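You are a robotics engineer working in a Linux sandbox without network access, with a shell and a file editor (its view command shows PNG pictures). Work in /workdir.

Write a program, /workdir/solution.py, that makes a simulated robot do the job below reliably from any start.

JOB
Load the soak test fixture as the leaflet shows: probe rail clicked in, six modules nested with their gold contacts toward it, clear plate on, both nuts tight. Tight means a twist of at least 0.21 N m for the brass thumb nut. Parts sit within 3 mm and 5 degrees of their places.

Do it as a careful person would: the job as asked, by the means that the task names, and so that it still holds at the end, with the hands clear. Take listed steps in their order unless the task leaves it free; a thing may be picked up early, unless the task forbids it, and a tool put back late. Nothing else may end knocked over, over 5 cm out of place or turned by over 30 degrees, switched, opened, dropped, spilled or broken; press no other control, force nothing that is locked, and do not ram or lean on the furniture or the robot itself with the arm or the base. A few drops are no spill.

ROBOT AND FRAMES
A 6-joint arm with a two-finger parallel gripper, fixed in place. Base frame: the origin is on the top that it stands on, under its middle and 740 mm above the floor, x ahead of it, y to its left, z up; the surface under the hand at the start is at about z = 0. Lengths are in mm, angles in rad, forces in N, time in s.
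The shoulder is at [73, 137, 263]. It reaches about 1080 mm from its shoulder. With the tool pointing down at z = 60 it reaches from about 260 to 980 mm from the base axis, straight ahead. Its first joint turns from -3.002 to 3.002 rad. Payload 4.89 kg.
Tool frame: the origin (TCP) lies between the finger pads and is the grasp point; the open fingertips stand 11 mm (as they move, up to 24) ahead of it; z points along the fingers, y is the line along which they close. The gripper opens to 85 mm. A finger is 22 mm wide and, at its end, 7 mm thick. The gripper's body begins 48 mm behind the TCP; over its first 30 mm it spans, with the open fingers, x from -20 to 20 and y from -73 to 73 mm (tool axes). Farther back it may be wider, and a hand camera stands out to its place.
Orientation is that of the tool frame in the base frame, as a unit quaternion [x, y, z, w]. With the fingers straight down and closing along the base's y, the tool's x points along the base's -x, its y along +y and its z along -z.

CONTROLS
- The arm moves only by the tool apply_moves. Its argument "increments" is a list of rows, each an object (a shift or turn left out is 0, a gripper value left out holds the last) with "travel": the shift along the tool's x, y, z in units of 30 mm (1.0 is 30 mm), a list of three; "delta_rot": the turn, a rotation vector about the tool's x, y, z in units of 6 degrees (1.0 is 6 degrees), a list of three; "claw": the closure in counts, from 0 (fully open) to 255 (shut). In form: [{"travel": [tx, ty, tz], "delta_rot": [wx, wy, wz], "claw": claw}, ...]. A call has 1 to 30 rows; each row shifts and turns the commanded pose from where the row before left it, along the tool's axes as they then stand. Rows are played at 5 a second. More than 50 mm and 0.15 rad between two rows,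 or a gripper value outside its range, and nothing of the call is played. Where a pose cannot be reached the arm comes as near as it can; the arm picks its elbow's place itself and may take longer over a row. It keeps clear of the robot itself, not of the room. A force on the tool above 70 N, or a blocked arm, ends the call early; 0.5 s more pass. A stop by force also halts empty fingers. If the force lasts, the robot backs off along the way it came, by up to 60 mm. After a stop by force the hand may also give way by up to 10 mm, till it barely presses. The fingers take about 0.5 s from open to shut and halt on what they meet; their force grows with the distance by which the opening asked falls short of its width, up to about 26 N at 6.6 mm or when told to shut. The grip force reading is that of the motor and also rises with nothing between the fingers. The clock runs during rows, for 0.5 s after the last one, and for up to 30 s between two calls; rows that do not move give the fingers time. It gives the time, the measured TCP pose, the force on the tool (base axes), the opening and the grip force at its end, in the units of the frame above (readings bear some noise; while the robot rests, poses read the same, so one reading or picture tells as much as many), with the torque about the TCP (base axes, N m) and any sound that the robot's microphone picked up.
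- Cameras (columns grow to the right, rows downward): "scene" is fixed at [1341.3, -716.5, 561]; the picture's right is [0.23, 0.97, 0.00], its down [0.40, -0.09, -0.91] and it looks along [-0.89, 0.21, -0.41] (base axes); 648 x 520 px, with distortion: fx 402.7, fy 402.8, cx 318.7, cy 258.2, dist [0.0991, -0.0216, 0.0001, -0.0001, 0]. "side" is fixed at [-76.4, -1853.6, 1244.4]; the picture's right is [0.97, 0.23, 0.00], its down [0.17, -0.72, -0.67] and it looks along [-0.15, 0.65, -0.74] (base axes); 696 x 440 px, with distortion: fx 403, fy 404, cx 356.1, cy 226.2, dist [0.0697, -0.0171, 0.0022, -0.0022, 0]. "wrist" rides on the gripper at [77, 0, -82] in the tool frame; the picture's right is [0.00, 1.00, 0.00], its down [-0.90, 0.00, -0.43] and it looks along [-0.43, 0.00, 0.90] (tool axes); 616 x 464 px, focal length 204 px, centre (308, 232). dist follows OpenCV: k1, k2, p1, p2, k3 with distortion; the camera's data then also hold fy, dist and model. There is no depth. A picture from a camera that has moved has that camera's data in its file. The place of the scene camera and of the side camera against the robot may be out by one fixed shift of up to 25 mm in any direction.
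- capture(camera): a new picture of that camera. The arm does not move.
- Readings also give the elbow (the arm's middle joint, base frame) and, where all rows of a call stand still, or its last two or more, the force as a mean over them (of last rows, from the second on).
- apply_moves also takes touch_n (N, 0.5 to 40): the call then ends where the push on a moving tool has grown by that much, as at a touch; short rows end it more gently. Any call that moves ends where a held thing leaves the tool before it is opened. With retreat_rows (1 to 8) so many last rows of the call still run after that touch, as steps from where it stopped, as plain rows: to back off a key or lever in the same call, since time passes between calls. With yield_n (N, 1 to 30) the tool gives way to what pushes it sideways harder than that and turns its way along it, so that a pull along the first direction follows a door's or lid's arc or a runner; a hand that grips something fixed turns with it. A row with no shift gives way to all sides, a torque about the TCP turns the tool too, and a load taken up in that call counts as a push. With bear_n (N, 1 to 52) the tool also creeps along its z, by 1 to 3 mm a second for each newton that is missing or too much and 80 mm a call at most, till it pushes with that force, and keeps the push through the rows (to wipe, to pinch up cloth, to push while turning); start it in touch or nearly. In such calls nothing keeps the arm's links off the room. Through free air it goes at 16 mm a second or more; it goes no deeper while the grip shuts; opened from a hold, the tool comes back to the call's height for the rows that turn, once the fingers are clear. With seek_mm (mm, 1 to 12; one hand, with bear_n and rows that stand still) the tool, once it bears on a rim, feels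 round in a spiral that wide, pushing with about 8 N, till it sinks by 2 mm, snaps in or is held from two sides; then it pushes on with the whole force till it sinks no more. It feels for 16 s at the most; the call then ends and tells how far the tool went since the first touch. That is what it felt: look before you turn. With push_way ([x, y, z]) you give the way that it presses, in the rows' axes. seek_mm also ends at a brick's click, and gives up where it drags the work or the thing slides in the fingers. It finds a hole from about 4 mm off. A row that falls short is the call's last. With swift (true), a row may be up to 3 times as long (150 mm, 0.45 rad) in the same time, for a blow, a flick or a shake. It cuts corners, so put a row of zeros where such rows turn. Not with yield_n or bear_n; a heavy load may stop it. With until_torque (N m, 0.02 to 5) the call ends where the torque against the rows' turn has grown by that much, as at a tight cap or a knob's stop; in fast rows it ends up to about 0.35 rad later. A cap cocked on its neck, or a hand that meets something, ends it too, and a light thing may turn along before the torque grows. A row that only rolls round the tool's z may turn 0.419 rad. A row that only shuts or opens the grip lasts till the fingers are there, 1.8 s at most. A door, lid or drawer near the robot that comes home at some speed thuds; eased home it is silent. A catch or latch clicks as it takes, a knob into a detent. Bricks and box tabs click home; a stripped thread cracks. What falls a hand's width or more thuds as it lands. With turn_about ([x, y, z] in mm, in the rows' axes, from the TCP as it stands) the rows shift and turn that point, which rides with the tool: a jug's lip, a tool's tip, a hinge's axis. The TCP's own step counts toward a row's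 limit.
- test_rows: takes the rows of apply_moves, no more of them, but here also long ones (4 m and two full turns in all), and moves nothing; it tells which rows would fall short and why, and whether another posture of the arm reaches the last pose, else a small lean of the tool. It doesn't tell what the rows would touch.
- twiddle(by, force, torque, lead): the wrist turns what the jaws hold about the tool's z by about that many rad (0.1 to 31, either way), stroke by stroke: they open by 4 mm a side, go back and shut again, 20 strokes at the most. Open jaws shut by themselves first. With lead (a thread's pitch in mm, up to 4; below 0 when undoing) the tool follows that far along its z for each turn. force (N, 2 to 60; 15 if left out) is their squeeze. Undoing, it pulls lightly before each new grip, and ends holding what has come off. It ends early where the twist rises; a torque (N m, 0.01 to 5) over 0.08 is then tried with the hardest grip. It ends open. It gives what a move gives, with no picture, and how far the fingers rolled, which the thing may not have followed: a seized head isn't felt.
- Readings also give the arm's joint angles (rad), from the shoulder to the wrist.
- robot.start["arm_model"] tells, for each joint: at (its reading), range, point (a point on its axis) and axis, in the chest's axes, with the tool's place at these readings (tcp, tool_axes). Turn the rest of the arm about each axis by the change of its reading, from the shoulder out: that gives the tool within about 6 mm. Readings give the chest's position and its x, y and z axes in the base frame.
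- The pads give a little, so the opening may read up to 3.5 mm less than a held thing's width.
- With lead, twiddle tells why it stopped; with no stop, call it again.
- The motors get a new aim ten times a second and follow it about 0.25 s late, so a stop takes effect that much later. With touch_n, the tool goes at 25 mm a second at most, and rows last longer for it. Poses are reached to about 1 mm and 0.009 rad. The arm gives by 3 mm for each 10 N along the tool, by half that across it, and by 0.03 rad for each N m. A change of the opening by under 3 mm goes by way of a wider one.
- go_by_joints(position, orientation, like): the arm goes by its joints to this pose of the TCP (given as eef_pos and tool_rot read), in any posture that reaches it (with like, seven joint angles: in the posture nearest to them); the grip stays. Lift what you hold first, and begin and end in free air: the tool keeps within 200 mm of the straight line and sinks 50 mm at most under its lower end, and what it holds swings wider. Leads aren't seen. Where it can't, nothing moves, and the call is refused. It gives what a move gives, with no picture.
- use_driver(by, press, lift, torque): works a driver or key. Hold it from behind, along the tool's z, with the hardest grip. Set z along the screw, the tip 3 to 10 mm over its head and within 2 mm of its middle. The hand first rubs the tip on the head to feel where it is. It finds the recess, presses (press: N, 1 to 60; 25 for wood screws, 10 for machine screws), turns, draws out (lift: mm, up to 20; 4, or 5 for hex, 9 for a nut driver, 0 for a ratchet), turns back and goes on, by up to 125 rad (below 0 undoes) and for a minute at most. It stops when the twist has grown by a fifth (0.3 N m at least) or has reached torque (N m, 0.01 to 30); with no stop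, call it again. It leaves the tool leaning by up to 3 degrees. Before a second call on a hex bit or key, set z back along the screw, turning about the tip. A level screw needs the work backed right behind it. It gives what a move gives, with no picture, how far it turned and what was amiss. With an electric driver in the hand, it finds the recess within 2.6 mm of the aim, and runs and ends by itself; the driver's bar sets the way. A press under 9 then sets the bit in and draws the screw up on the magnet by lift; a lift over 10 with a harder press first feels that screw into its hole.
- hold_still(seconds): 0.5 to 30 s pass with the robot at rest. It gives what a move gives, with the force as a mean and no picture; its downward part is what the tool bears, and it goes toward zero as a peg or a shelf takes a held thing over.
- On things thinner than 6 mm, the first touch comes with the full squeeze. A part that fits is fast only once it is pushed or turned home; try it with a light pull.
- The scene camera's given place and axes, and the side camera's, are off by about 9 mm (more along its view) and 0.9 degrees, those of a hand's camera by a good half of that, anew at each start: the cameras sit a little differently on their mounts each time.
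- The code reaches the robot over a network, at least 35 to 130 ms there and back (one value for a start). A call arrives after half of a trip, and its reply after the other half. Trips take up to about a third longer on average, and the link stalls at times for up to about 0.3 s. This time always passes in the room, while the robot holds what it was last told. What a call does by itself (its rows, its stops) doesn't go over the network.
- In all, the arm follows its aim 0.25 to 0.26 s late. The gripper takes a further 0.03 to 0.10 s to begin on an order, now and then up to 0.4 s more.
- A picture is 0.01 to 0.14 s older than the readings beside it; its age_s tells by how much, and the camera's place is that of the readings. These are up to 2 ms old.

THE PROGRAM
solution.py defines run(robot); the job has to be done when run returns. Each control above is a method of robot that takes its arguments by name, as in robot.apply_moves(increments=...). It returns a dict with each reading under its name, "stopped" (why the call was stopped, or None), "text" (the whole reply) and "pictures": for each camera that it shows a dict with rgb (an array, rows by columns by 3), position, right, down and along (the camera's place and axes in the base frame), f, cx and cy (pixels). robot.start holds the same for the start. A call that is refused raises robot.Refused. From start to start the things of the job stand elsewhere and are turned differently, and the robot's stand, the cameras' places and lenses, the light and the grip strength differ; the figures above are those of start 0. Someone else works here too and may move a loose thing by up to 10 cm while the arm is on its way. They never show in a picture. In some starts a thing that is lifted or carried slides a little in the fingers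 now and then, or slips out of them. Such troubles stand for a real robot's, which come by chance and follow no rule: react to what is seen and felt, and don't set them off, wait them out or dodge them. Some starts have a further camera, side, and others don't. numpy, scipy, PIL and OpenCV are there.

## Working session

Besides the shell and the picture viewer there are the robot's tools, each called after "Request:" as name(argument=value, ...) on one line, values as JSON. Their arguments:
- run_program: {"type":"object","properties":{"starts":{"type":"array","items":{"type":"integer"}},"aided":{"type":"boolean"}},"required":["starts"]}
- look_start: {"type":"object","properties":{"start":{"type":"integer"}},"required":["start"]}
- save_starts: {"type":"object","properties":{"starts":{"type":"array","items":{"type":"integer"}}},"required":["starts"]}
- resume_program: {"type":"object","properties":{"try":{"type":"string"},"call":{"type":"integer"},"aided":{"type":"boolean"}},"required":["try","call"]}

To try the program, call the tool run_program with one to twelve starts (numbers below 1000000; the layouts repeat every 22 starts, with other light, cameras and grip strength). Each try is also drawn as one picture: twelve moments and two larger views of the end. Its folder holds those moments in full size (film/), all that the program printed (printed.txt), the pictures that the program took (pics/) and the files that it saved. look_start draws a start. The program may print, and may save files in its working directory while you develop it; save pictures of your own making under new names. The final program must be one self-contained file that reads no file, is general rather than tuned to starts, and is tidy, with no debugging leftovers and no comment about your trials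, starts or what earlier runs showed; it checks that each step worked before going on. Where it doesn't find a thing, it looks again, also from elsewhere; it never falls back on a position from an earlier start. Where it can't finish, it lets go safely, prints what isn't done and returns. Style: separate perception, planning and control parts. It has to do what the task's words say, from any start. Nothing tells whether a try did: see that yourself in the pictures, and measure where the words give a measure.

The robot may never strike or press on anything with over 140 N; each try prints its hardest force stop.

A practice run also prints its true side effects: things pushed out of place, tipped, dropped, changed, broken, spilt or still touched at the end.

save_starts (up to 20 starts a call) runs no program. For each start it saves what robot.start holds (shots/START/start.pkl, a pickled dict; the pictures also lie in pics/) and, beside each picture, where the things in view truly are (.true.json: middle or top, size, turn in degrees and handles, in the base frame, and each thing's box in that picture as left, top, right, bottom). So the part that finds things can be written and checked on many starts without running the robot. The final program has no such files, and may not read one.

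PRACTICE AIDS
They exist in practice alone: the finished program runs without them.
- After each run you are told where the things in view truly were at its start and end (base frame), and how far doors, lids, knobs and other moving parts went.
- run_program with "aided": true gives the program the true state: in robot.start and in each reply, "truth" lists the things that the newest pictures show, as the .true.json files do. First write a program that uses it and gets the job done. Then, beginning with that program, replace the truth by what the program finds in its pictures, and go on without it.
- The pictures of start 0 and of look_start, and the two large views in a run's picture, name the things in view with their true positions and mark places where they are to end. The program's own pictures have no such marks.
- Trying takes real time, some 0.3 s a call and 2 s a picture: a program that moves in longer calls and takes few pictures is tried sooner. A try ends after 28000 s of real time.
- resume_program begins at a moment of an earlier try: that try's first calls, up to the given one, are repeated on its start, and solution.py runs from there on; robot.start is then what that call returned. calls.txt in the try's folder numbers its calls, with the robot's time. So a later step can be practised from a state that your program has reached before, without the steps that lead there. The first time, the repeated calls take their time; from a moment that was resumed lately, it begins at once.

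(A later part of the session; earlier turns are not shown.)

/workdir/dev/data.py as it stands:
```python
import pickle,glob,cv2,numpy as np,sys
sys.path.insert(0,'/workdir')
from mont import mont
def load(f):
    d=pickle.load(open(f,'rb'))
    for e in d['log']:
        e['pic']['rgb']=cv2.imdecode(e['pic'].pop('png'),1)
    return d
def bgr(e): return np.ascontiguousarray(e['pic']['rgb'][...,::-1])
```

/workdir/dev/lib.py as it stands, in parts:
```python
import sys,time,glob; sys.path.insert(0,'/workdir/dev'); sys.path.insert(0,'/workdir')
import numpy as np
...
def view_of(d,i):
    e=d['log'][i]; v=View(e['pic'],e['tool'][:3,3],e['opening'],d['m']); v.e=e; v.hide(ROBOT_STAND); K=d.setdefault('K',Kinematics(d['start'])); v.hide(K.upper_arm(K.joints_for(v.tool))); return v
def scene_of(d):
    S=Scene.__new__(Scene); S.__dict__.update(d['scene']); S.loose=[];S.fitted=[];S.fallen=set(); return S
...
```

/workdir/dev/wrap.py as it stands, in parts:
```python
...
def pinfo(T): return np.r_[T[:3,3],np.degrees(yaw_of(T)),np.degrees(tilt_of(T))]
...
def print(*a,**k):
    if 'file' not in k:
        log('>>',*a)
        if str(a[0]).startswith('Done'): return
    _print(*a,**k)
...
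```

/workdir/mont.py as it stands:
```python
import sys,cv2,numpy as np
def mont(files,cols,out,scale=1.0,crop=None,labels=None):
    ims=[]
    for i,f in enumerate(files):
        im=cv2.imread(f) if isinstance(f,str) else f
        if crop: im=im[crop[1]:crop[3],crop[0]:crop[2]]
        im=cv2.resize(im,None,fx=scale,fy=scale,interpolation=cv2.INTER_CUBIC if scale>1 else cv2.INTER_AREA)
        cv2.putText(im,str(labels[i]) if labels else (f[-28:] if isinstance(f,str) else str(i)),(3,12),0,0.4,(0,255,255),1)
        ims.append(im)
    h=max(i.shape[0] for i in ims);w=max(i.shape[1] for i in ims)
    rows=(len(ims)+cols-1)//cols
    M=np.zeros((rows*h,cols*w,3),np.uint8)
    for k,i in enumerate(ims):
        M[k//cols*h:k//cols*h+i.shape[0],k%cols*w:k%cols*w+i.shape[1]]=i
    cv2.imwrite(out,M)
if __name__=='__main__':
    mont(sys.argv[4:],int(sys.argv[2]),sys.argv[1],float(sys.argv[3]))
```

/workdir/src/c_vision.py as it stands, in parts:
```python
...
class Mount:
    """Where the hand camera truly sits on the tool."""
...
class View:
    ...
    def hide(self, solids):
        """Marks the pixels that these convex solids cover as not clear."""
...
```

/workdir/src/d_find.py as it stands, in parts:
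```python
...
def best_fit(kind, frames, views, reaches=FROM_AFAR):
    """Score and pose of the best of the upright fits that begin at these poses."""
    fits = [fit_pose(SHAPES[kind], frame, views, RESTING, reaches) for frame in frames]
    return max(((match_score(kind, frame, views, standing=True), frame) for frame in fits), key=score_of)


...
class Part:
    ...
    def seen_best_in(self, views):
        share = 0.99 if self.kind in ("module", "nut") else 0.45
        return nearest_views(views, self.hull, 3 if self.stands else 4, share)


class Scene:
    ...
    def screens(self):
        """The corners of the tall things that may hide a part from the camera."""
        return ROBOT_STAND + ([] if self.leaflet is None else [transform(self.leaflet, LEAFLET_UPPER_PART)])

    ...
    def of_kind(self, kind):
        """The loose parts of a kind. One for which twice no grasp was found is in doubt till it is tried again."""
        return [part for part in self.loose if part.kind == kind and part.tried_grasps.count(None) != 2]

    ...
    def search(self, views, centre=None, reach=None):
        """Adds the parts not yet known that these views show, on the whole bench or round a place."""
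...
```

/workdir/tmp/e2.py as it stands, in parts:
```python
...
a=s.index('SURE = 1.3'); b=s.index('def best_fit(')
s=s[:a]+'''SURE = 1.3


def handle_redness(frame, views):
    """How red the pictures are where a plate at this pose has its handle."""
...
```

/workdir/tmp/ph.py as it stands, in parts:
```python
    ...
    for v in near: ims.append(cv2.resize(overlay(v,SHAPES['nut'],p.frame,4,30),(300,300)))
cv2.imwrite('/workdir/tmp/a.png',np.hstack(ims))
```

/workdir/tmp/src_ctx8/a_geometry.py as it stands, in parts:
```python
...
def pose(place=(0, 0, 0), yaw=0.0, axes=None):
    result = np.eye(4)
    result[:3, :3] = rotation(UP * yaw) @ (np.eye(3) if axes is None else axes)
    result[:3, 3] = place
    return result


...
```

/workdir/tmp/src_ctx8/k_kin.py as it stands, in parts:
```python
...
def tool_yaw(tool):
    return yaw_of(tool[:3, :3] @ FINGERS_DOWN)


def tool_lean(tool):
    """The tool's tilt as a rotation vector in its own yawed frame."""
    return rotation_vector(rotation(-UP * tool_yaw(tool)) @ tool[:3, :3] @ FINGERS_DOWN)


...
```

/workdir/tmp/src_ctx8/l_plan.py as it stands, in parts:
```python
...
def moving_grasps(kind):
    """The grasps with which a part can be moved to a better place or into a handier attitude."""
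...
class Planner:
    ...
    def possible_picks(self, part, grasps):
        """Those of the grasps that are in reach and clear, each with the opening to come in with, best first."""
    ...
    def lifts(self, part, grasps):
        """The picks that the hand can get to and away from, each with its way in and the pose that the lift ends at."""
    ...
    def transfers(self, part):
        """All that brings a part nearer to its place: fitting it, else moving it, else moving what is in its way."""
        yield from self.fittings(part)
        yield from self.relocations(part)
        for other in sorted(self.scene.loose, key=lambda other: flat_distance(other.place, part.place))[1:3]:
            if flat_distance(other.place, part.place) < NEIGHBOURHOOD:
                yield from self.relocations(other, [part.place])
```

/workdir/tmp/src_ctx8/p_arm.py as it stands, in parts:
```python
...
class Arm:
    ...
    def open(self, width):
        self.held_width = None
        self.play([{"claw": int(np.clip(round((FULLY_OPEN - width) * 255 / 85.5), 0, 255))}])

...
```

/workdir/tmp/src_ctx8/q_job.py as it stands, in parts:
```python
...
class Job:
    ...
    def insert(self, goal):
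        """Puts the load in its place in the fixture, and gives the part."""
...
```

Request:
run_program(starts=[185,186,187,188,189,190,191,192,193,194,195,196])

```text
start 185: the program ran to its end; ended at 1328 s after 660 calls; force stops 0; side effects: none; picture: runs/047_start185/film.png
truly, at the start (base frame, mm): silver sensor module middle [810.0, -178.0, 14.0], turned 173.0 degrees; silver sensor module middle [817.0, -344.0, 18.0], turned -120.0 degrees; silver sensor module middle [808.0, -266.0, 18.0], turned 177.0 degrees; silver sensor module middle [684.0, -12.0, 14.0], turned -28.0 degrees; silver sensor module middle [726.0, -270.0, 18.0], turned 89.0 degrees; silver sensor module middle [776.0, -497.0, 14.0], turned 11.0 degrees; clear hold-down plate middle [246.0, -239.0, 19.0], turned 100.0 degrees; white probe rail middle [287.0, -434.0, 13.0], turned 178.0 degrees; brass thumb nut middle [558.0, -84.0, 7.0], turned 4.0 degrees; brass thumb nut middle [576.0, -420.0, 7.0], turned 63.0 degrees
truly, at the end (base frame, mm): silver sensor module middle [420.0, -232.0, 30.0], turned 0.0 degrees; silver sensor module middle [540.0, -318.0, 30.0], turned -180.0 degrees; silver sensor module middle [480.0, -317.0, 30.0], turned -180.0 degrees; silver sensor module middle [540.0, -232.0, 30.0], turned 0.0 degrees; silver sensor module middle [420.0, -318.0, 30.0], turned -180.0 degrees; silver sensor module middle [480.0, -233.0, 30.0], turned 0.0 degrees; clear hold-down plate middle [479.0, -275.0, 63.0], turned 180.0 degrees; white probe rail middle [480.0, -275.0, 27.0], turned -180.0 degrees; brass thumb nut middle [596.0, -275.0, 65.0], turned -30.0 degrees; brass thumb nut middle [364.0, -275.0, 65.0], turned 52.0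 degrees; leaflet middle [480.0, -579.0, 133.0], turned 180.0 degrees; pink antistatic tray middle [782.0, -321.0, 5.0], turned 177.0 degrees
Trying again: the part slipped out of the fingers.
Trying again: the module has been moved.

start 186: the program ran to its end; ended at 1126 s after 566 calls; force stops 0; side effects: none; picture: runs/047_start186/film.png
truly, at the start (base frame, mm): silver sensor module middle [873.0, -139.0, 14.0], turned -1.0 degrees; silver sensor module middle [595.0, -96.0, 14.0], turned 54.0 degrees; silver sensor module middle [671.0, -200.0, 14.0], turned -4.0 degrees; silver sensor module middle [805.0, -72.0, 14.0], turned 111.0 degrees; silver sensor module middle [588.0, -401.0, 14.0], turned -29.0 degrees; silver sensor module middle [817.0, -276.0, 18.0], turned -14.0 degrees; clear hold-down plate middle [167.0, -253.0, 19.0], turned 179.0 degrees; white probe rail middle [220.0, -376.0, 13.0], turned -177.0 degrees; brass thumb nut middle [441.0, -115.0, 7.0], turned -141.0 degrees; brass thumb nut middle [929.0, -341.0, 7.0], turned -160.0 degrees; leaflet middle [475.0, -568.0, 133.0], turned 175.0 degrees
truly, at the end (base frame, mm): silver sensor module middle [540.0, -232.0, 30.0], turned 0.0 degrees; silver sensor module middle [540.0, -318.0, 30.0], turned 180.0 degrees; silver sensor module middle [480.0, -318.0, 30.0], turned 180.0 degrees; silver sensor module middle [480.0, -232.0, 30.0], turned -1.0 degrees; silver sensor module middle [420.0, -317.0, 30.0], turned -180.0 degrees; silver sensor module middle [420.0, -233.0, 30.0], turned 0.0 degrees; clear hold-down plate middle [479.0, -275.0, 63.0], turned -180.0 degrees; white probe rail middle [480.0, -275.0, 27.0], turned -180.0 degrees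; brass thumb nut middle [364.0, -275.0, 65.0], turned -160.0 degrees; brass thumb nut middle [596.0, -275.0, 65.0], turned -130.0 degrees; leaflet middle [475.0, -568.0, 133.0], turned 175.0 degrees; pink antistatic tray middle [765.0, -330.0, 5.0], turned 180.0 degrees

start 187: the program ran to its end; ended at 1151 s after 576 calls; force stops 0; side effects: none; picture: runs/047_start187/film.png
truly, at the start (base frame, mm): silver sensor module middle [742.0, -505.0, 14.0], turned -80.0 degrees; silver sensor module middle [901.0, -157.0, 14.0], turned 71.0 degrees; silver sensor module middle [794.0, -358.0, 18.0], turned -118.0 degrees; silver sensor module middle [537.0, -56.0, 14.0], turned 18.0 degrees; silver sensor module middle [801.0, -159.0, 14.0], turned -48.0 degrees; silver sensor module middle [534.0, -412.0, 14.0], turned -53.0 degrees; clear hold-down plate middle [149.0, -258.0, 19.0], turned -176.0 degrees; white probe rail middle [222.0, -381.0, 13.0], turned 12.0 degrees; brass thumb nut middle [413.0, -415.0, 7.0], turned -72.0 degrees; brass thumb nut middle [493.0, -150.0, 7.0], turned 104.0 degrees; pink antistatic tray middle [765.0, -330.0, 5.0], turned -180.0 degrees
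truly, at the end (base frame, mm): silver sensor module middle [480.0, -232.0, 30.0], turned 0.0 degrees; silver sensor module middle [540.0, -232.0, 30.0], turned 0.0 degrees; silver sensor module middle [540.0, -317.0, 30.0], turned -180.0 degrees; silver sensor module middle [481.0, -318.0, 30.0], turned 180.0 degrees; silver sensor module middle [421.0, -232.0, 30.0], turned 0.0 degrees; silver sensor module middle [420.0, -317.0, 30.0], turned -180.0 degrees; clear hold-down plate middle [479.0, -275.0, 63.0], turned 180.0 degrees; white probe rail middle [480.0, -275.0, 27.0], turned 0.0 degrees; brass thumb nut middle [596.0, -275.0, 65.0], turned -90.0 degrees; brass thumb nut middle [364.0, -275.0, 65.0], turned 72.0 degrees; leaflet middle [481.0, -573.0, 133.0], turned -176.0 degrees; pink antistatic tray middle [765.0, -330.0, 5.0], turned -180.0 degrees

start 188: the program ran to its end; ended at 1358 s after 686 calls; force stops 0; side effects: none; picture: runs/047_start188/film.png
truly, at the start (base frame, mm): silver sensor module middle [723.0, -217.0, 14.0], turned 22.0 degrees; silver sensor module middle [615.0, -398.0, 14.0], turned -139.0 degrees; silver sensor module middle [433.0, -138.0, 14.0], turned -168.0 degrees; silver sensor module middle [886.0, -122.0, 14.0], turned 36.0 degrees; silver sensor module middle [581.0, -91.0, 14.0], turned 41.0 degrees; silver sensor module middle [442.0, -408.0, 14.0], turned 121.0 degrees; clear hold-down plate middle [285.0, -169.0, 19.0], turned -95.0 degrees; white probe rail middle [178.0, -461.0, 13.0], turned -113.0 degrees; brass thumb nut middle [352.0, -389.0, 7.0], turned 78.0 degrees; brass thumb nut middle [788.0, -197.0, 7.0], turned 52.0 degrees; pink antistatic tray middle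 [765.0, -330.0, 5.0], turned -180.0 degrees
truly, at the end (base frame, mm): silver sensor module middle [480.0, -233.0, 30.0], turned 0.0 degrees; silver sensor module middle [541.0, -317.0, 30.0], turned -180.0 degrees; silver sensor module middle [480.0, -317.0, 30.0], turned 179.0 degrees; silver sensor module middle [540.0, -232.0, 30.0], turned 0.0 degrees; silver sensor module middle [420.0, -233.0, 30.0], turned -1.0 degrees; silver sensor module middle [420.0, -317.0, 30.0], turned -179.0 degrees; clear hold-down plate middle [481.0, -275.0, 63.0], turned 180.0 degrees; white probe rail middle [480.0, -275.0, 27.0], turned -180.0 degrees; brass thumb nut middle [364.0, -275.0, 65.0], turned 56.0 degrees; brass thumb nut middle [596.0, -275.0, 65.0], turned 34.0 degrees; leaflet middle [540.0, -572.0, 133.0], turned 179.0 degrees; pink antistatic tray middle [765.0, -330.0, 5.0], turned -180.0 degrees
Trying again: the part slipped out of the fingers.
Trying again: the module is not where it was.

start 189: the program ran to its end; ended at 1304 s after 641 calls; force stops 0; side effects: none; picture: runs/047_start189/film.png
truly, at the start (base frame, mm): silver sensor module middle [822.0, -327.0, 18.0], turned -177.0 degrees; silver sensor module middle [612.0, -152.0, 14.0], turned 101.0 degrees; silver sensor module middle [440.0, -139.0, 14.0], turned 156.0 degrees; silver sensor module middle [698.0, -335.0, 18.0], turned -23.0 degrees; silver sensor module middle [954.0, -287.0, 14.0], turned 18.0 degrees; silver sensor module middle [709.0, -201.0, 14.0], turned -123.0 degrees; clear hold-down plate middle [164.0, -292.0, 19.0], turned 178.0 degrees; white probe rail middle [415.0, -400.0, 13.0], turned 7.0 degrees; brass thumb nut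 middle [588.0, -391.0, 7.0], turned 166.0 degrees; brass thumb nut middle [626.0, -83.0, 7.0], turned 134.0 degrees
truly, at the end (base frame, mm): silver sensor module middle [480.0, -232.0, 30.0], turned 0.0 degrees; silver sensor module middle [480.0, -318.0, 30.0], turned 180.0 degrees; silver sensor module middle [420.0, -317.0, 30.0], turned 180.0 degrees; silver sensor module middle [540.0, -318.0, 30.0], turned -180.0 degrees; silver sensor module middle [541.0, -232.0, 30.0], turned 0.0 degrees; silver sensor module middle [421.0, -233.0, 30.0], turned 0.0 degrees; clear hold-down plate middle [481.0, -276.0, 63.0], turned -180.0 degrees; white probe rail middle [480.0, -275.0, 27.0], turned 0.0 degrees; brass thumb nut middle [364.0, -275.0, 65.0], turned 130.0 degrees; brass thumb nut middle [596.0, -275.0, 65.0], turned 113.0 degrees; leaflet middle [544.0, -559.0, 133.0], turned -177.0 degrees; pink antistatic tray middle [764.0, -333.0, 5.0], turned -180.0 degrees

start 190: the program ran to its end; ended at 1129 s after 556 calls; force stops 0; side effects: none; picture: runs/047_start190/film.png
truly, at the start (base frame, mm): silver sensor module middle [928.0, -403.0, 14.0], turned -171.0 degrees; silver sensor module middle [583.0, -436.0, 14.0], turned -24.0 degrees; silver sensor module middle [473.0, -426.0, 14.0], turned 117.0 degrees; silver sensor module middle [663.0, -223.0, 14.0], turned 123.0 degrees; silver sensor module middle [794.0, -436.0, 14.0], turned -52.0 degrees; silver sensor module middle [770.0, -306.0, 18.0], turned -32.0 degrees; clear hold-down plate middle [151.0, -338.0, 19.0], turned 86.0 degrees; white probe rail middle [367.0, -120.0, 13.0], turned -153.0 degrees; brass thumb nut middle [532.0, -79.0, 7.0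], turned 92.0 degrees; brass thumb nut middle [724.0, -143.0, 7.0], turned 153.0 degrees
truly, at the end (base frame, mm): silver sensor module middle [540.0, -232.0, 30.0], turned 0.0 degrees; silver sensor module middle [480.0, -318.0, 30.0], turned -180.0 degrees; silver sensor module middle [421.0, -318.0, 30.0], turned -180.0 degrees; silver sensor module middle [540.0, -317.0, 30.0], turned -180.0 degrees; silver sensor module middle [481.0, -232.0, 30.0], turned 0.0 degrees; silver sensor module middle [420.0, -233.0, 30.0], turned 0.0 degrees; clear hold-down plate middle [480.0, -275.0, 63.0], turned 0.0 degrees; white probe rail middle [480.0, -275.0, 27.0], turned 180.0 degrees; brass thumb nut middle [364.0, -275.0, 65.0], turned 75.0 degrees; brass thumb nut middle [596.0, -275.0, 65.0], turned 115.0 degrees; leaflet middle [484.0, -580.0, 133.0], turned 179.0 degrees; pink antistatic tray middle [765.0, -330.0, 5.0], turned -180.0 degrees
Trying again: the part slipped out of the fingers.

start 191: the program ran to its end; ended at 1272 s after 617 calls; force stops 0; side effects: none; picture: runs/047_start191/film.png
truly, at the start (base frame, mm): silver sensor module middle [926.0, 413.0, 14.0], turned 119.0 degrees; silver sensor module middle [703.0, 189.0, 14.0], turned -20.0 degrees; silver sensor module middle [651.0, 66.0, 14.0], turned 26.0 degrees; silver sensor module middle [754.0, 293.0, 18.0], turned -167.0 degrees; silver sensor module middle [705.0, 100.0, 14.0], turned -164.0 degrees; silver sensor module middle [455.0, 265.0, 14.0], turned 33.0 degrees; clear hold-down plate middle [282.0, -39.0, 19.0], turned -121.0 degrees; white probe rail middle [462.0, -126.0, 13.0], turned 52.0 degrees; brass thumb nut middle [592.0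, 336.0, 7.0], turned 69.0 degrees; brass thumb nut middle [638.0, 373.0, 7.0], turned 73.0 degrees
truly, at the end (base frame, mm): silver sensor module middle [546.0, 217.0, 30.0], turned 45.0 degrees; silver sensor module middle [607.0, 157.0, 30.0], turned -135.0 degrees; silver sensor module middle [522.0, 72.0, 30.0], turned -135.0 degrees; silver sensor module middle [504.0, 175.0, 30.0], turned 45.0 degrees; silver sensor module middle [461.0, 133.0, 30.0], turned 45.0 degrees; silver sensor module middle [564.0, 115.0, 30.0], turned -135.0 degrees; clear hold-down plate middle [533.0, 144.0, 63.0], turned -135.0 degrees; white probe rail middle [534.0, 145.0, 27.0], turned 45.0 degrees; brass thumb nut middle [452.0, 63.0, 65.0], turned 41.0 degrees; brass thumb nut middle [616.0, 227.0, 65.0], turned 52.0 degrees; leaflet middle [737.0, -83.0, 133.0], turned -135.0 degrees; pink antistatic tray middle [774.0, 308.0, 5.0], turned -135.0 degrees

start 192: the program ran to its end; ended at 1095 s after 571 calls; force stops 0; side effects: none; picture: runs/047_start192/film.png
truly, at the start (base frame, mm): silver sensor module middle [714.0, -436.0, 14.0], turned 137.0 degrees; silver sensor module middle [512.0, -26.0, 14.0], turned 151.0 degrees; silver sensor module middle [360.0, -376.0, 14.0], turned -69.0 degrees; silver sensor module middle [584.0, -404.0, 14.0], turned -153.0 degrees; silver sensor module middle [831.0, -360.0, 18.0], turned 132.0 degrees; silver sensor module middle [466.0, -435.0, 14.0], turned -85.0 degrees; clear hold-down plate middle [169.0, -305.0, 19.0], turned -158.0 degrees; white probe rail middle [295.0, -448.0, 13.0], turned -179.0 degrees; brass thumb nut middle [662.0, -33.0, 7.0], turned 42.0 degrees;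 brass thumb nut middle [712.0, -88.0, 7.0], turned -138.0 degrees; leaflet middle [480.0, -579.0, 133.0], turned -180.0 degrees
truly, at the end (base frame, mm): silver sensor module middle [421.0, -232.0, 30.0], turned 0.0 degrees; silver sensor module middle [540.0, -318.0, 30.0], turned 180.0 degrees; silver sensor module middle [541.0, -233.0, 30.0], turned 0.0 degrees; silver sensor module middle [480.0, -317.0, 30.0], turned -180.0 degrees; silver sensor module middle [480.0, -232.0, 30.0], turned -1.0 degrees; silver sensor module middle [420.0, -317.0, 30.0], turned 180.0 degrees; clear hold-down plate middle [480.0, -275.0, 63.0], turned -180.0 degrees; white probe rail middle [480.0, -275.0, 27.0], turned -180.0 degrees; brass thumb nut middle [596.0, -275.0, 65.0], turned 3.0 degrees; brass thumb nut middle [364.0, -275.0, 65.0], turned -160.0 degrees; leaflet middle [480.0, -579.0, 133.0], turned -180.0 degrees; pink antistatic tray middle [777.0, -316.0, 5.0], turned 178.0 degrees
Trying again: the module has been moved.

start 193: the program ran to its end; ended at 1080 s after 615 calls; force stops 0; side effects: none; picture: runs/047_start193/film.png
truly, at the start (base frame, mm): silver sensor module middle [832.0, 221.0, 14.0], turned -44.0 degrees; silver sensor module middle [638.0, 87.0, 14.0], turned -6.0 degrees; silver sensor module middle [873.0, -60.0, 14.0], turned -40.0 degrees; silver sensor module middle [754.0, 219.0, 14.0], turned -2.0 degrees; silver sensor module middle [602.0, -18.0, 14.0], turned -39.0 degrees; silver sensor module middle [456.0, 258.0, 14.0], turned -29.0 degrees; clear hold-down plate middle [286.0, 248.0, 19.0], turned -113.0 degrees; white probe rail middle [311.0, -6.0, 13.0], turned 168.0 degrees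; brass thumb nut middle [538.0, -13.0, 7.0], turned -31.0 degrees; brass thumb nut middle [713.0, 290.0, 7.0], turned -83.0 degrees
truly, at the end (base frame, mm): silver sensor module middle [420.0, 167.0, 30.0], turned 0.0 degrees; silver sensor module middle [540.0, 167.0, 30.0], turned 0.0 degrees; silver sensor module middle [480.0, 167.0, 30.0], turned 0.0 degrees; silver sensor module middle [540.0, 82.0, 30.0], turned 180.0 degrees; silver sensor module middle [480.0, 83.0, 30.0], turned 180.0 degrees; silver sensor module middle [420.0, 83.0, 30.0], turned 180.0 degrees; clear hold-down plate middle [481.0, 125.0, 63.0], turned 180.0 degrees; white probe rail middle [480.0, 125.0, 27.0], turned 180.0 degrees; brass thumb nut middle [364.0, 125.0, 65.0], turned -44.0 degrees; brass thumb nut middle [596.0, 125.0, 65.0], turned -101.0 degrees; leaflet middle [476.0, -173.0, 133.0], turned 177.0 degrees; pink antistatic tray middle [765.0, 70.0, 5.0], turned 180.0 degrees
Trying again: the part slipped out of the fingers.

start 194: the program ran to its end; ended at 1174 s after 602 calls; force stops 0; side effects: none; picture: runs/047_start194/film.png
truly, at the start (base frame, mm): silver sensor module middle [722.0, -366.0, 18.0], turned -162.0 degrees; silver sensor module middle [776.0, -449.0, 14.0], turned 79.0 degrees; silver sensor module middle [359.0, -413.0, 14.0], turned 45.0 degrees; silver sensor module middle [851.0, -483.0, 14.0], turned 159.0 degrees; silver sensor module middle [826.0, -154.0, 14.0], turned 170.0 degrees; silver sensor module middle [468.0, -419.0, 14.0], turned 160.0 degrees; clear hold-down plate middle [169.0, -261.0, 19.0], turned 173.0 degrees; white probe rail middle [188.0, -404.0, 13.0], turned 179.0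 degrees; brass thumb nut middle [753.0, -191.0, 7.0], turned -34.0 degrees; brass thumb nut middle [481.0, -113.0, 7.0], turned -150.0 degrees; leaflet middle [438.0, -574.0, 133.0], turned -178.0 degrees
truly, at the end (base frame, mm): silver sensor module middle [540.0, -317.0, 30.0], turned -180.0 degrees; silver sensor module middle [420.0, -232.0, 30.0], turned 0.0 degrees; silver sensor module middle [480.0, -318.0, 30.0], turned 180.0 degrees; silver sensor module middle [540.0, -232.0, 30.0], turned 0.0 degrees; silver sensor module middle [480.0, -232.0, 30.0], turned 0.0 degrees; silver sensor module middle [420.0, -317.0, 30.0], turned -180.0 degrees; clear hold-down plate middle [481.0, -276.0, 63.0], turned -180.0 degrees; white probe rail middle [480.0, -275.0, 27.0], turned -180.0 degrees; brass thumb nut middle [596.0, -275.0, 65.0], turned -51.0 degrees; brass thumb nut middle [364.0, -275.0, 65.0], turned -168.0 degrees; leaflet middle [438.0, -574.0, 133.0], turned -178.0 degrees; pink antistatic tray middle [760.0, -330.0, 5.0], turned -179.0 degrees
Trying again: the part slipped out of the fingers.

start 195: the program ran to its end; ended at 7455 s after 2799 calls; force stops 0; side effects: none; picture: runs/047_start195/film.png
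truly, at the start (base frame, mm): silver sensor module middle [407.0, -566.0, 14.0], turned 179.0 degrees; silver sensor module middle [767.0, -575.0, 14.0], turned 133.0 degrees; silver sensor module middle [607.0, -175.0, 14.0], turned 163.0 degrees; silver sensor module middle [322.0, -335.0, 14.0], turned -58.0 degrees; silver sensor module middle [635.0, -250.0, 14.0], turned 40.0 degrees; silver sensor module middle [701.0, -357.0, 14.0], turned 112.0 degrees; clear hold-down plate middle [330.0, 34.0, 19.0], turned 167.0 degrees; white probe rail middle [213.0, -90.0, 13.0], turned 127.0 degrees; brass thumb nut middle [283.0, -286.0, 7.0], turned 111.0 degrees; brass thumb nut middle [549.0, -215.0, 7.0], turned -70.0 degrees; pink antistatic tray middle [590.0, -491.0, 5.0], turned 135.0 degrees; leaflet middle [151.0, -412.0, 133.0], turned 136.0 degrees
truly, at the end (base frame, mm): silver sensor module middle [500.0, -263.0, 30.0], turned -46.0 degrees; silver sensor module middle [458.0, -221.0, 30.0], turned -45.0 degrees; silver sensor module middle [398.0, -281.0, 30.0], turned 136.0 degrees; silver sensor module middle [355.0, -238.0, 30.0], turned 135.0 degrees; silver sensor module middle [441.0, -323.0, 30.0], turned 135.0 degrees; silver sensor module middle [416.0, -178.0, 30.0], turned -45.0 degrees; clear hold-down plate middle [427.0, -251.0, 63.0], turned 135.0 degrees; white probe rail middle [428.0, -251.0, 27.0], turned 135.0 degrees; brass thumb nut middle [510.0, -333.0, 65.0], turned 98.0 degrees; brass thumb nut middle [346.0, -169.0, 65.0], turned -114.0 degrees; leaflet middle [151.0, -412.0, 133.0], turned 136.0 degrees; pink antistatic tray middle [590.0, -491.0, 5.0], turned 135.0 degrees
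Trying again: the fingers missed the rail.
Trying again: there is no way to take the rail.
Trying again: there is no way to take the rail.
Trying again: the rail is not where it was.
Trying again: the rail is not where it was.
Trying again: the rail is not where it was.
Trying again: the rail is not where it was.
Trying again: the rail is not where it was.
Trying again: the rail is not where it was.
Trying again: the rail is not where it was.
Trying again: the rail is not where it was.
Trying again: the rail is not where it was.
Trying again: the rail is not where it was.
Trying again: the rail is not where it was.
Trying again: the rail is not where it was.
Trying again: the rail is not where it was.
Trying again: the rail is not where it was.
Trying again: there is no way to take the rail.
Trying again: there is no way to take the rail.
Trying again: there is no way to take the rail.
Trying again: there is no way to take the rail.

start 196: the program ran to its end; ended at 1040 s after 539 calls; force stops 0; side effects: none; picture: runs/047_start196/film.png
truly, at the start (base frame, mm): silver sensor module middle [891.0, 174.0, 14.0], turned -7.0 degrees; silver sensor module middle [812.0, 305.0, 18.0], turned 110.0 degrees; silver sensor module middle [798.0, 169.0, 14.0], turned -14.0 degrees; silver sensor module middle [674.0, 107.0, 14.0], turned 63.0 degrees; silver sensor module middle [604.0, 449.0, 14.0], turned -24.0 degrees; silver sensor module middle [526.0, 376.0, 14.0], turned 70.0 degrees; clear hold-down plate middle [309.0, -188.0, 19.0], turned -142.0 degrees; white probe rail middle [576.0, -1.0, 13.0], turned -122.0 degrees; brass thumb nut middle [315.0, 174.0, 7.0], turned -166.0 degrees; brass thumb nut middle [536.0, 277.0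, 7.0], turned 44.0 degrees; leaflet middle [728.0, -99.0, 133.0], turned -136.0 degrees
truly, at the end (base frame, mm): silver sensor module middle [511.0, 183.0, 30.0], turned 45.0 degrees; silver sensor module middle [468.0, 140.0, 30.0], turned 45.0 degrees; silver sensor module middle [571.0, 122.0, 30.0], turned -135.0 degrees; silver sensor module middle [486.0, 38.0, 30.0], turned -135.0 degrees; silver sensor module middle [426.0, 97.0, 30.0], turned 44.0 degrees; silver sensor module middle [528.0, 79.0, 30.0], turned -135.0 degrees; clear hold-down plate middle [498.0, 110.0, 63.0], turned -135.0 degrees; white probe rail middle [499.0, 110.0, 27.0], turned -135.0 degrees; brass thumb nut middle [581.0, 192.0, 65.0], turned 180.0 degrees; brass thumb nut middle [416.0, 28.0, 65.0], turned 23.0 degrees; leaflet middle [728.0, -99.0, 133.0], turned -136.0 degrees; pink antistatic tray middle [739.0, 272.0, 5.0], turned -135.0 degrees
```

```bash
cd /workdir; grep -v "cannot follow" runs/047_start195/log.txt | cut -c1-190 | head -60; grep -c "cannot follow" runs/047_start195/log.txt; tail -qn1 runs/047_*/log.txt; ls -la --time-style=full-iso runs/047_*/log.txt | awk '{print $7}' | cut -c1-5 | xargs; ls -la runs/047_start195
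```

```text
[70|16] fixture [ 427.4 -251.     0.   -45.1    0. ] mount [ 4.4 -1.9  0.9 -0.2  0.1  0.2] bench [-600. -406.  600.  394.] leaflet [ 218.4 -345.7    0.   -43.9    0. ] tray [ 589.4 -491.6   
[70|16] found p[330.  34.] r[212. -89.] n[ 550. -215.] n[ 281. -286.] m[ 321. -335.] m[ 636. -250.] m[ 607. -175.] m[ 767. -577.] m[ 701. -357.] m[ 406. -568.]
[81|18] CHOOSE rail [212.6 -89.1   0.  126.5   0. ] final lean [ 0. 30.] open 44.0 
[86|19]   hover shows 1.00 sup 0.85 [-1.2 -0.2  0. ] 
[92|19]   grip 0.3 22.7 F [-0.2 -0.1 -0.3] BAD
[94|19] >> Trying again: the fingers missed the rail.
[115|23] >> Trying again: there is no way to take the rail.
[150|25] >> Trying again: there is no way to take the rail.
[403|57] >> Trying again: the rail is not where it was.
[825|93] >> Trying again: the rail is not where it was.
[1240|129] >> Trying again: the rail is not where it was.
[1641|165] >> Trying again: the rail is not where it was.
[1991|193] >> Trying again: the rail is not where it was.
[2407|229] >> Trying again: the rail is not where it was.
[2826|265] >> Trying again: the rail is not where it was.
[3241|301] >> Trying again: the rail is not where it was.
[3672|337] >> Trying again: the rail is not where it was.
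[3981|361] >> Trying again: the rail is not where it was.
[4024|365] >> Trying again: the rail is not where it was.
[4396|393] >> Trying again: the rail is not where it was.
[4837|429] >> Trying again: the rail is not where it was.
[5276|465] >> Trying again: the rail is not where it was.
[6192|548] >> Trying again: there is no way to take the rail.
[6227|550] >> Trying again: there is no way to take the rail.
[6262|552] >> Trying again: there is no way to take the rail.
[6297|554] >> Trying again: there is no way to take the rail.
[6332|556] CHOOSE rail [ 167.8 -144.2    0.   126.1    0. ] RELOCATE [522.6 -57.5   0.1  70.3   0. ] lean [-28.5  41.7] open 50.6 
[6366|557]   hover shows 0.75 sup 0.92 [-0.3  0.2  0.1] 
[6375|557]   grip 27.8 30.9 F [ 0.3 -0.   0.6] 
[6393|558]   held change [ 0.2  0.  -0.1] [-0.  -0.3 -0. ] o 27.4 
[6398|558]   push 3 went -4.0 True F [0.2 0.1 0.7]
[6410|560] CHOOSE rail [530.2 -60.2   1.1  68.8   0.5] final lean [-0.3 -0.3] open 44.0 
[6425|560]   grip 24.2 30.6 F [-0.3 -0.1  0.8] 
[6434|561]   held change [0.4 0.  0.5] [ 0.  -0.4  0. ] o 24.2 
[6441|561]   push 6 went -15.4 True F [0.3 0.  1.2]
[6443|561]    ! the force on the tool changed by as much as was  snap  [448.9, -272.2, 51.9] 24.2  
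[6443|561]   push 12 went -1.1 True F [ 0.5 -0.5 -0.3]
[6443|561]   seat True [ 0.1 -0.1  0.7  0.1  0.4  0.2]
[6463|565]   confirm True sup 0.95 [-0.4 -0.   1.3  0.6 -0.2  0.2] goal 
[6463|565] >> Done: probe rail.
[6469|567] CHOOSE module [ 322.7 -334.7    0.   -57.8    0. ] final lean [0. 0.] open 44.0 
[6475|568]   hover shows 1.00 sup 0.65 [ 0.3 -1.2  0.3] 
[6481|568]   grip 24.5 30.4 F [0.3 0.  0.3] 
[6494|569]   held change [-1.  -0.  -0.3] [ 0.   0.2 -0. ] o 24.5 
[6501|569]   push 6 went -5.8 True F [0.5 1.2 0. ]
[6525|569]   seek went [ 0.4  1.9 -8.8] F [ 0.1 -0.7  3.5]
[6525|569]   seat True [ 0.2 -1.5 -0.   0.   0.2 -0.2]
[6540|573]   confirm True sup 0.68 [ 0.2 -0.8  1.2 -0.3 -0.1 -0.4] goal 
[6540|573] >> Done: module 1.
[6552|575] CHOOSE module [ 606.7 -175.     0.   162.     0. ] final lean [0. 0.] open 44.0 
[6562|576]   hover shows 1.00 sup 0.64 [-0.2 -0.6  0.5] 
[6568|576]   grip 25.1 30.6 F [-0.4  0.   0.8] 
[6576|577]   held change [ 0.4  0.  -0.9] [ 0.  -0.2 -0. ] o 25.1 
[6585|577]   push 6 went -13.8 True F [ 0.  -1.3  1.6]
[6585|577]   seat True [-0.1  0.4  1.   0.4  0.4 -0.3]
[6600|581]   confirm True sup 0.61 [-0.4 -0.2  0.4 -1.5 -0.5  0.4] goal 
[6600|581] >> Done: module 2.
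[6606|583] CHOOSE module [ 634.8 -249.8    0.    39.9    0. ] final lean [0. 0.] open 44.0 
[6610|584]   hover shows 1.00 sup 0.68 [ 0.1 -0.5  1. ] 
[6617|584]   grip 24.9 31.0 F [-0.1  0.3  0.8] 
154
[1328|110] cpu 31.117532868 maxrss 262
[1126|101] cpu 25.499529006 maxrss 262
[1151|109] cpu 29.447055438 maxrss 276
[1358|112] cpu 43.437437656 maxrss 266
[1304|97] cpu 26.549291051 maxrss 259
[1129|105] cpu 26.423065822 maxrss 262
[1272|97] cpu 24.402933272 maxrss 262
[1095|106] cpu 31.433345572 maxrss 256
[1080|123] cpu 37.988652824 maxrss 276
[1174|110] cpu 40.784535981 maxrss 264
[7454|642] cpu 3594.751310238 maxrss 292
[1040|97] cpu 24.548767035 maxrss 259
12:31 12:26 12:26 12:31 12:30 12:26 12:29 12:26 12:26 12:27 14:53 12:25
total 81824
drwxr-xr-x   4 agent agent     4096 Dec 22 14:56 .
drwxr-xr-x 187 agent agent     4096 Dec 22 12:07 ..
-rw-r--r--   1 agent agent    66940 Jan  1  1970 calls.txt
-rw-r--r--   1 agent agent 82131185 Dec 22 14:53 data.pkl
drwxr-xr-x   2 agent agent     4096 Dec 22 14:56 film
-rw-r--r--   1 agent agent  1375423 Jan  1  1970 film.png
-rw-r--r--   1 agent agent    17734 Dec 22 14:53 log.txt
drwxr-xr-x   2 agent agent    49152 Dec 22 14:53 pics
-rw-r--r--   1 agent agent      947 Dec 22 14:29 printed.txt
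-rw-r--r--   1 agent agent   112927 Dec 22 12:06 solution.py
```

```bash
cd /workdir && export OMP_NUM_THREADS=1 OPENBLAS_NUM_THREADS=1 && grep "cannot follow" runs/047_start195/log.txt | awk '{$2="";$3="";$4=""; print}' | sed 's/\[[0-9]*|/[/' | uniq -c | cut -c1-60 | awk 'NR<=14 || NR>62' | head -50; cat > tmp/r195.py <<'E'
import sys; sys.path.insert(0,'/workdir/dev')
from lib import *
import pickle
d=pickle.load(open('/workdir/runs/047_start195/data.pkl','rb')); m=Mount(); m.frame=d['mount']; d['m']=m; S=scene_of(d)
def VV(ids):
    for i in ids:
        if 'rgb' not in d['log'][i]['pic']: d['log'][i]['pic']['rgb']=cv2.imdecode(d['log'][i]['pic'].pop('png'),1)
    V=[view_of(d,i) for i in ids]
    for v in V: v.hide(S.screens())
    return V
if __name__=='__main__':
    print([(k,len(list(g))) for k,g in itertools.groupby([e['tag'][-1][:4] for e in d['log'][:135]])])
    ims=[cv2.putText(bgr(v.e),str(i),(10,30),0,1,(0,255,0),2) for i,v in zip([19,20,23,53,54,89],VV([19,20,23,53,54,89]))]
    cv2.imwrite('/workdir/tmp/a.png',np.vstack([np.hstack(ims[:3]),np.hstack(ims[3:])]))
E
python tmp/r195.py
```

```text
      3 [12]    [221.2 -19.9 244.8]
      3 [12]    [225.3 -27.7 244.8]
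      3 [12]    [224.9 -36.5 244.8]
      3 [12]    [220.1 -43.9 244.8]
      3 [13]    [225.3 -27.7 244.8]
      3 [13]    [224.9 -36.5 244.8]
      3 [13]    [220.1 -43.9 244.8]
      3 [40]    [ 40.8 -180.7 294.5]
      3 [73]    [ 82.9 -205.1 233.3]
      3 [73]    [ 51.6 -171.6 294.5]
      3 [74]    [ 51.8 -171.5 294.5]
      3 [109]    [ 82.3 -205.7 233.3]
      3 [109]    [ 51.2 -172. 294.5]
      3 [110]    [ 51. -172.2 294.5]
[('look', 4), ('surv', 12), ('insp', 2), ('pick', 1), ('insp', 6), ('swee', 16), ('sear', 4), ('swee', 8), ('insp', 4), ('sear', 4), ('swee', 16), ('sear', 4), ('swee', 8), ('insp', 4), ('sear', 4), ('swee', 16), ('sear', 4), ('swee', 8), ('insp', 4), ('sear', 4), ('swee', 2)]
```

View /workdir/tmp/a.png

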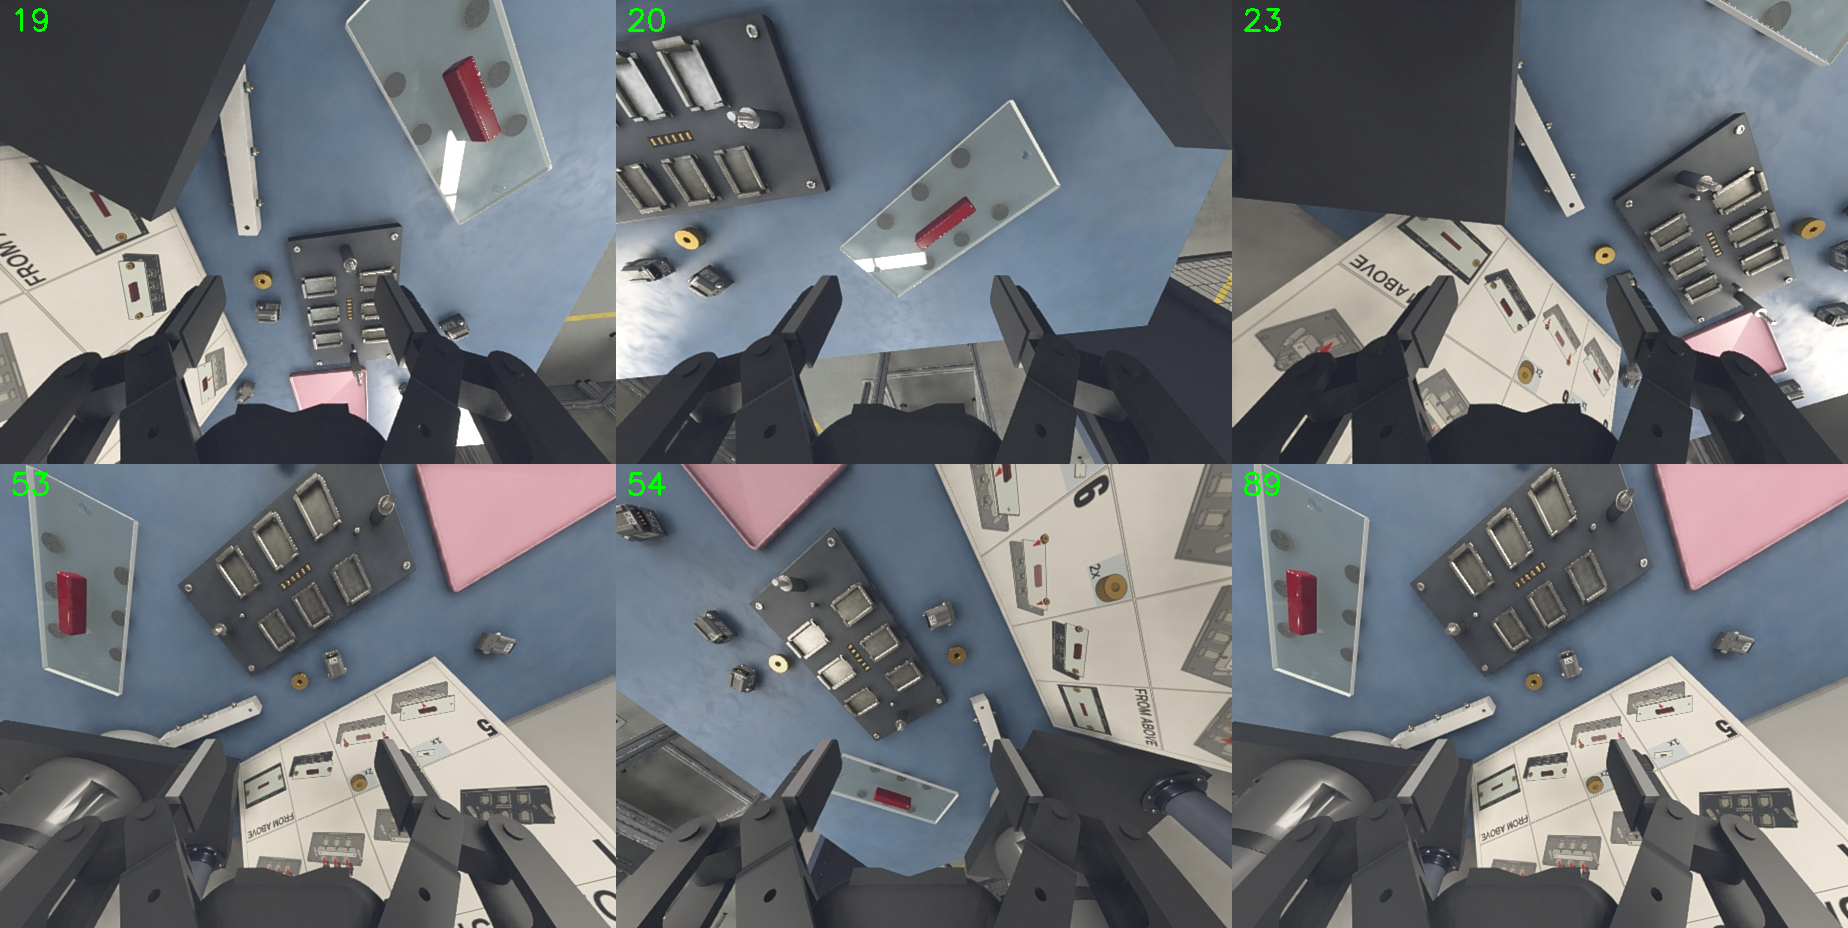

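```bash
cd /workdir && export OMP_NUM_THREADS=1 OPENBLAS_NUM_THREADS=1 && cat dev/rl.py; cat > tmp/r195b.py <<'E'
import sys; sys.path.insert(0,'/workdir/tmp')
from r195 import *
V=VV(range(16)); S.search(V); rail=S.of_kind('rail')[0]; K=d['K']
pickle.dump(dict(scene=d['scene'],start=d['start'],loose=[(p.kind,p.frame) for p in S.loose]),open('/workdir/tmp/s195.pkl','wb'))
for ids in ((19,20),(21,22),(23,24),(546,547),(554,555)):
    rail.frame=pose((167.8,-144.2,0),np.radians(126.1)); W=VV(ids); near=rail.seen_best_in(W)
    if near: s,f=best_fit('rail',[rail.frame],near); print(ids,len(near),round(s,2),pinfo(f))
rail.frame=pose((167.8,-144.2,0),np.radians(126.1))
Pl=Planner(K,S)
for b in (1,.5,.25,.1,0):
    Pl.berth=b; t=time.time()
    picks=list(Pl.possible_picks(rail,moving_grasps('rail'))); lifts=list(Pl.lifts(rail,moving_grasps('rail')))
    T=next(Pl.transfers(rail),None)
    print(b,len(picks),len(lifts),T and (T.part.kind,np.degrees(tool_lean(T.part.frame@T.grasp.taking))),f'{time.time()-t:.0f}s')
    for g,o in picks[:6]: t=rail.frame@g.taking; print('   ',g.taking[:3,3],t[:3,3],np.degrees(tool_yaw(t)).round(),np.degrees(tool_lean(t)),o)
E
timeout 500 python tmp/r195b.py
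```

```text
from lib import *
import pickle
LAY=pickle.load(open('/workdir/tmp/layouts.pkl','rb'))
POOL={k:[inverse(l['scene']['fixture'])@fr for l in LAY.values() for kk,fr in l['parts'] if kk==k] for k in PLACES}
def layout(seed):
    R=np.random.default_rng(seed); b=[0,1,4,7,12,15,17,19,20,21,8,16][seed%12]; l=LAY[b]; S=scene_of(l); K=Kinematics(l['start'])
    for kind in ('plate','rail','module','nut'):
        for n in PLACES[kind]:
            for _ in range(2000):
                fr=S.fixture@POOL[kind][R.integers(len(POOL[kind]))]
                fr=S.on_floor(fr[:3,3]+np.r_[R.normal(0,25,2),0],yaw_of(fr)+R.normal(0,.25 if kind in('plate','rail') else 3))
                p=Part(kind,fr); pts=transform(fr,body_points(kind)); lo=transform(inverse(S.tray),pts)[:,:2]
                inside=np.all(np.abs(lo)<(98,68)); outside=np.all(np.any(np.abs(lo)>(122,92),axis=1))
                if not((inside and kind=='module') or outside) or not 230<K.radius(p.place)<960: continue
                tray,S.tray=S.tray,None; ob=room_obstacles(S,0,floor=-100); S.tray=tray
                if ob.clearance(part_balls(kind,fr))<(8 if kind in('plate','rail') else 16): continue
                if np.any(np.all((pts[:,:2]>(-117,-214))&(pts[:,:2]<(152,137)),axis=1)) and (kind not in('plate','rail') or (-130<p.place[0]<170 and -230<p.place[1]<150)): continue
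                S.loose.append(p); break
    return b,S,Planner(K,S)
def chain(P,S,kind):
    out=[]; P.berth=1.0
    for k in range(8):
        t0=time.time(); parts=[p for p in S.loose if p.kind==kind]
        if not parts: return ['none']
        part=P.next_part(parts); T=next(P.transfers(part),None)
        if T is None:
            part.tried_grasps.append(None); P.berth/=2
            if len(part.tried_grasps)<3: out.append('x'); continue
            S.loose.remove(part); S.fitted.append(Part(kind,S.next_place(kind)[0])); return out+[f'FAIL:{kind}{pinfo(part.frame)[[0,1,3]].round()}F{pinfo(inverse(S.fixture)@part.frame)[[0,1,3]].round()}']
        g=T.grasp; part=T.part; dt=time.time()-t0
        out.append(f"{part.kind[0]}{np.degrees(lean_of(part.frame@g.taking)):.0f}"+('' if T.final else f">{np.degrees(tilt_of(T.goal)):.0f}")+(f'({dt:.0f}s)' if dt>10 else ''))
        S.loose.remove(part)
        if T.final: part.frame=T.goal; S.fitted.append(part); return out
        S.loose.append(left_at(part.kind,T.goal))
    return out+['LOOP']
if __name__=='__main__':
    for seed in (range(int(sys.argv[1]),int(sys.argv[2])) if len(sys.argv)==3 else map(int,sys.argv[1].split(','))):
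        b,S,P=layout(seed); print(seed,f'L{b}',*[w for kind,pl in PLACES.items() for _ in pl for w in chain(P,S,kind) if w[1:]!='0'],flush=True)
(19, 20) 1 1.51 [ 166.92 -144.15    0.    126.19    0.  ]
(21, 22) 2 1.56 [ 167.56 -144.15    0.    126.1     0.  ]
(23, 24) 2 1.57 [ 167.59 -144.2     0.    126.06    0.  ]
(546, 547) 2 1.56 [ 167.63 -144.      0.    126.1     0.  ]
(554, 555) 2 1.57 [ 167.76 -144.24    0.    126.09    0.  ]
1 58 0 None 71s
    [-88.18   0.    37.8 ] [ 219.75 -215.45   37.8 ] -54.0 [ 0. 15. -0.] 44.0
    [-88.18   0.    37.8 ] [ 219.75 -215.45   37.8 ] 126.0 [  0. -15.   0.] 44.0
    [-94.18   0.    37.8 ] [ 223.29 -220.29   37.8 ] -54.0 [ 0. 15. -0.] 44.0
    [-94.18   0.    37.8 ] [ 223.29 -220.29   37.8 ] 126.0 [  0. -15.   0.] 44.0
    [-46.88   0.    36.55] [ 195.42 -182.08   36.55] -54.0 [-0. 45. -0.] 44.0
    [-46.88   0.    36.65] [ 195.42 -182.08   36.65] -54.0 [-0. 45. -0.] 44.0
0.5 66 0 None 78s
    [-88.18   0.    37.8 ] [ 219.75 -215.45   37.8 ] -54.0 [ 0. 15. -0.] 44.0
    [-88.18   0.    37.8 ] [ 219.75 -215.45   37.8 ] 126.0 [  0. -15.   0.] 44.0
    [-94.18   0.    37.8 ] [ 223.29 -220.29   37.8 ] -54.0 [ 0. 15. -0.] 44.0
    [-94.18   0.    37.8 ] [ 223.29 -220.29   37.8 ] 126.0 [  0. -15.   0.] 44.0
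    [-46.88   0.    36.55] [ 195.42 -182.08   36.55] -54.0 [-0. 45. -0.] 44.0
    [-46.88   0.    36.65] [ 195.42 -182.08   36.65] -54.0 [-0. 45. -0.] 44.0
0.25 70 0 None 67s
    [-88.18   0.    37.8 ] [ 219.75 -215.45   37.8 ] -54.0 [ 0. 15. -0.] 44.0
    [-88.18   0.    37.8 ] [ 219.75 -215.45   37.8 ] 126.0 [  0. -15.   0.] 44.0
    [-94.18   0.    37.8 ] [ 223.29 -220.29   37.8 ] -54.0 [ 0. 15. -0.] 44.0
    [-94.18   0.    37.8 ] [ 223.29 -220.29   37.8 ] 126.0 [  0. -15.   0.] 44.0
    [-46.88   0.    36.55] [ 195.42 -182.08   36.55] -54.0 [-0. 45. -0.] 44.0
    [-46.88   0.    36.65] [ 195.42 -182.08   36.65] -54.0 [-0. 45. -0.] 44.0
0.1 70 0 None 60s
    [-88.18   0.    37.8 ] [ 219.75 -215.45   37.8 ] -54.0 [ 0. 15. -0.] 44.0
    [-88.18   0.    37.8 ] [ 219.75 -215.45   37.8 ] 126.0 [  0. -15.   0.] 44.0
    [-94.18   0.    37.8 ] [ 223.29 -220.29   37.8 ] -54.0 [ 0. 15. -0.] 44.0
    [-94.18   0.    37.8 ] [ 223.29 -220.29   37.8 ] 126.0 [  0. -15.   0.] 44.0
    [-46.88   0.    36.55] [ 195.42 -182.08   36.55] -54.0 [-0. 45. -0.] 44.0
    [-46.88   0.    36.65] [ 195.42 -182.08   36.65] -54.0 [-0. 45. -0.] 44.0
0 70 0 None 64s
    [-88.18   0.    37.8 ] [ 219.75 -215.45   37.8 ] -54.0 [ 0. 15. -0.] 44.0
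    [-88.18   0.    37.8 ] [ 219.75 -215.45   37.8 ] 126.0 [  0. -15.   0.] 44.0
    [-94.18   0.    37.8 ] [ 223.29 -220.29   37.8 ] -54.0 [ 0. 15. -0.] 44.0
    [-94.18   0.    37.8 ] [ 223.29 -220.29   37.8 ] 126.0 [  0. -15.   0.] 44.0
    [-46.88   0.    36.55] [ 195.42 -182.08   36.55] -54.0 [-0. 45. -0.] 44.0
    [-46.88   0.    36.65] [ 195.42 -182.08   36.65] -54.0 [-0. 45. -0.] 44.0
```

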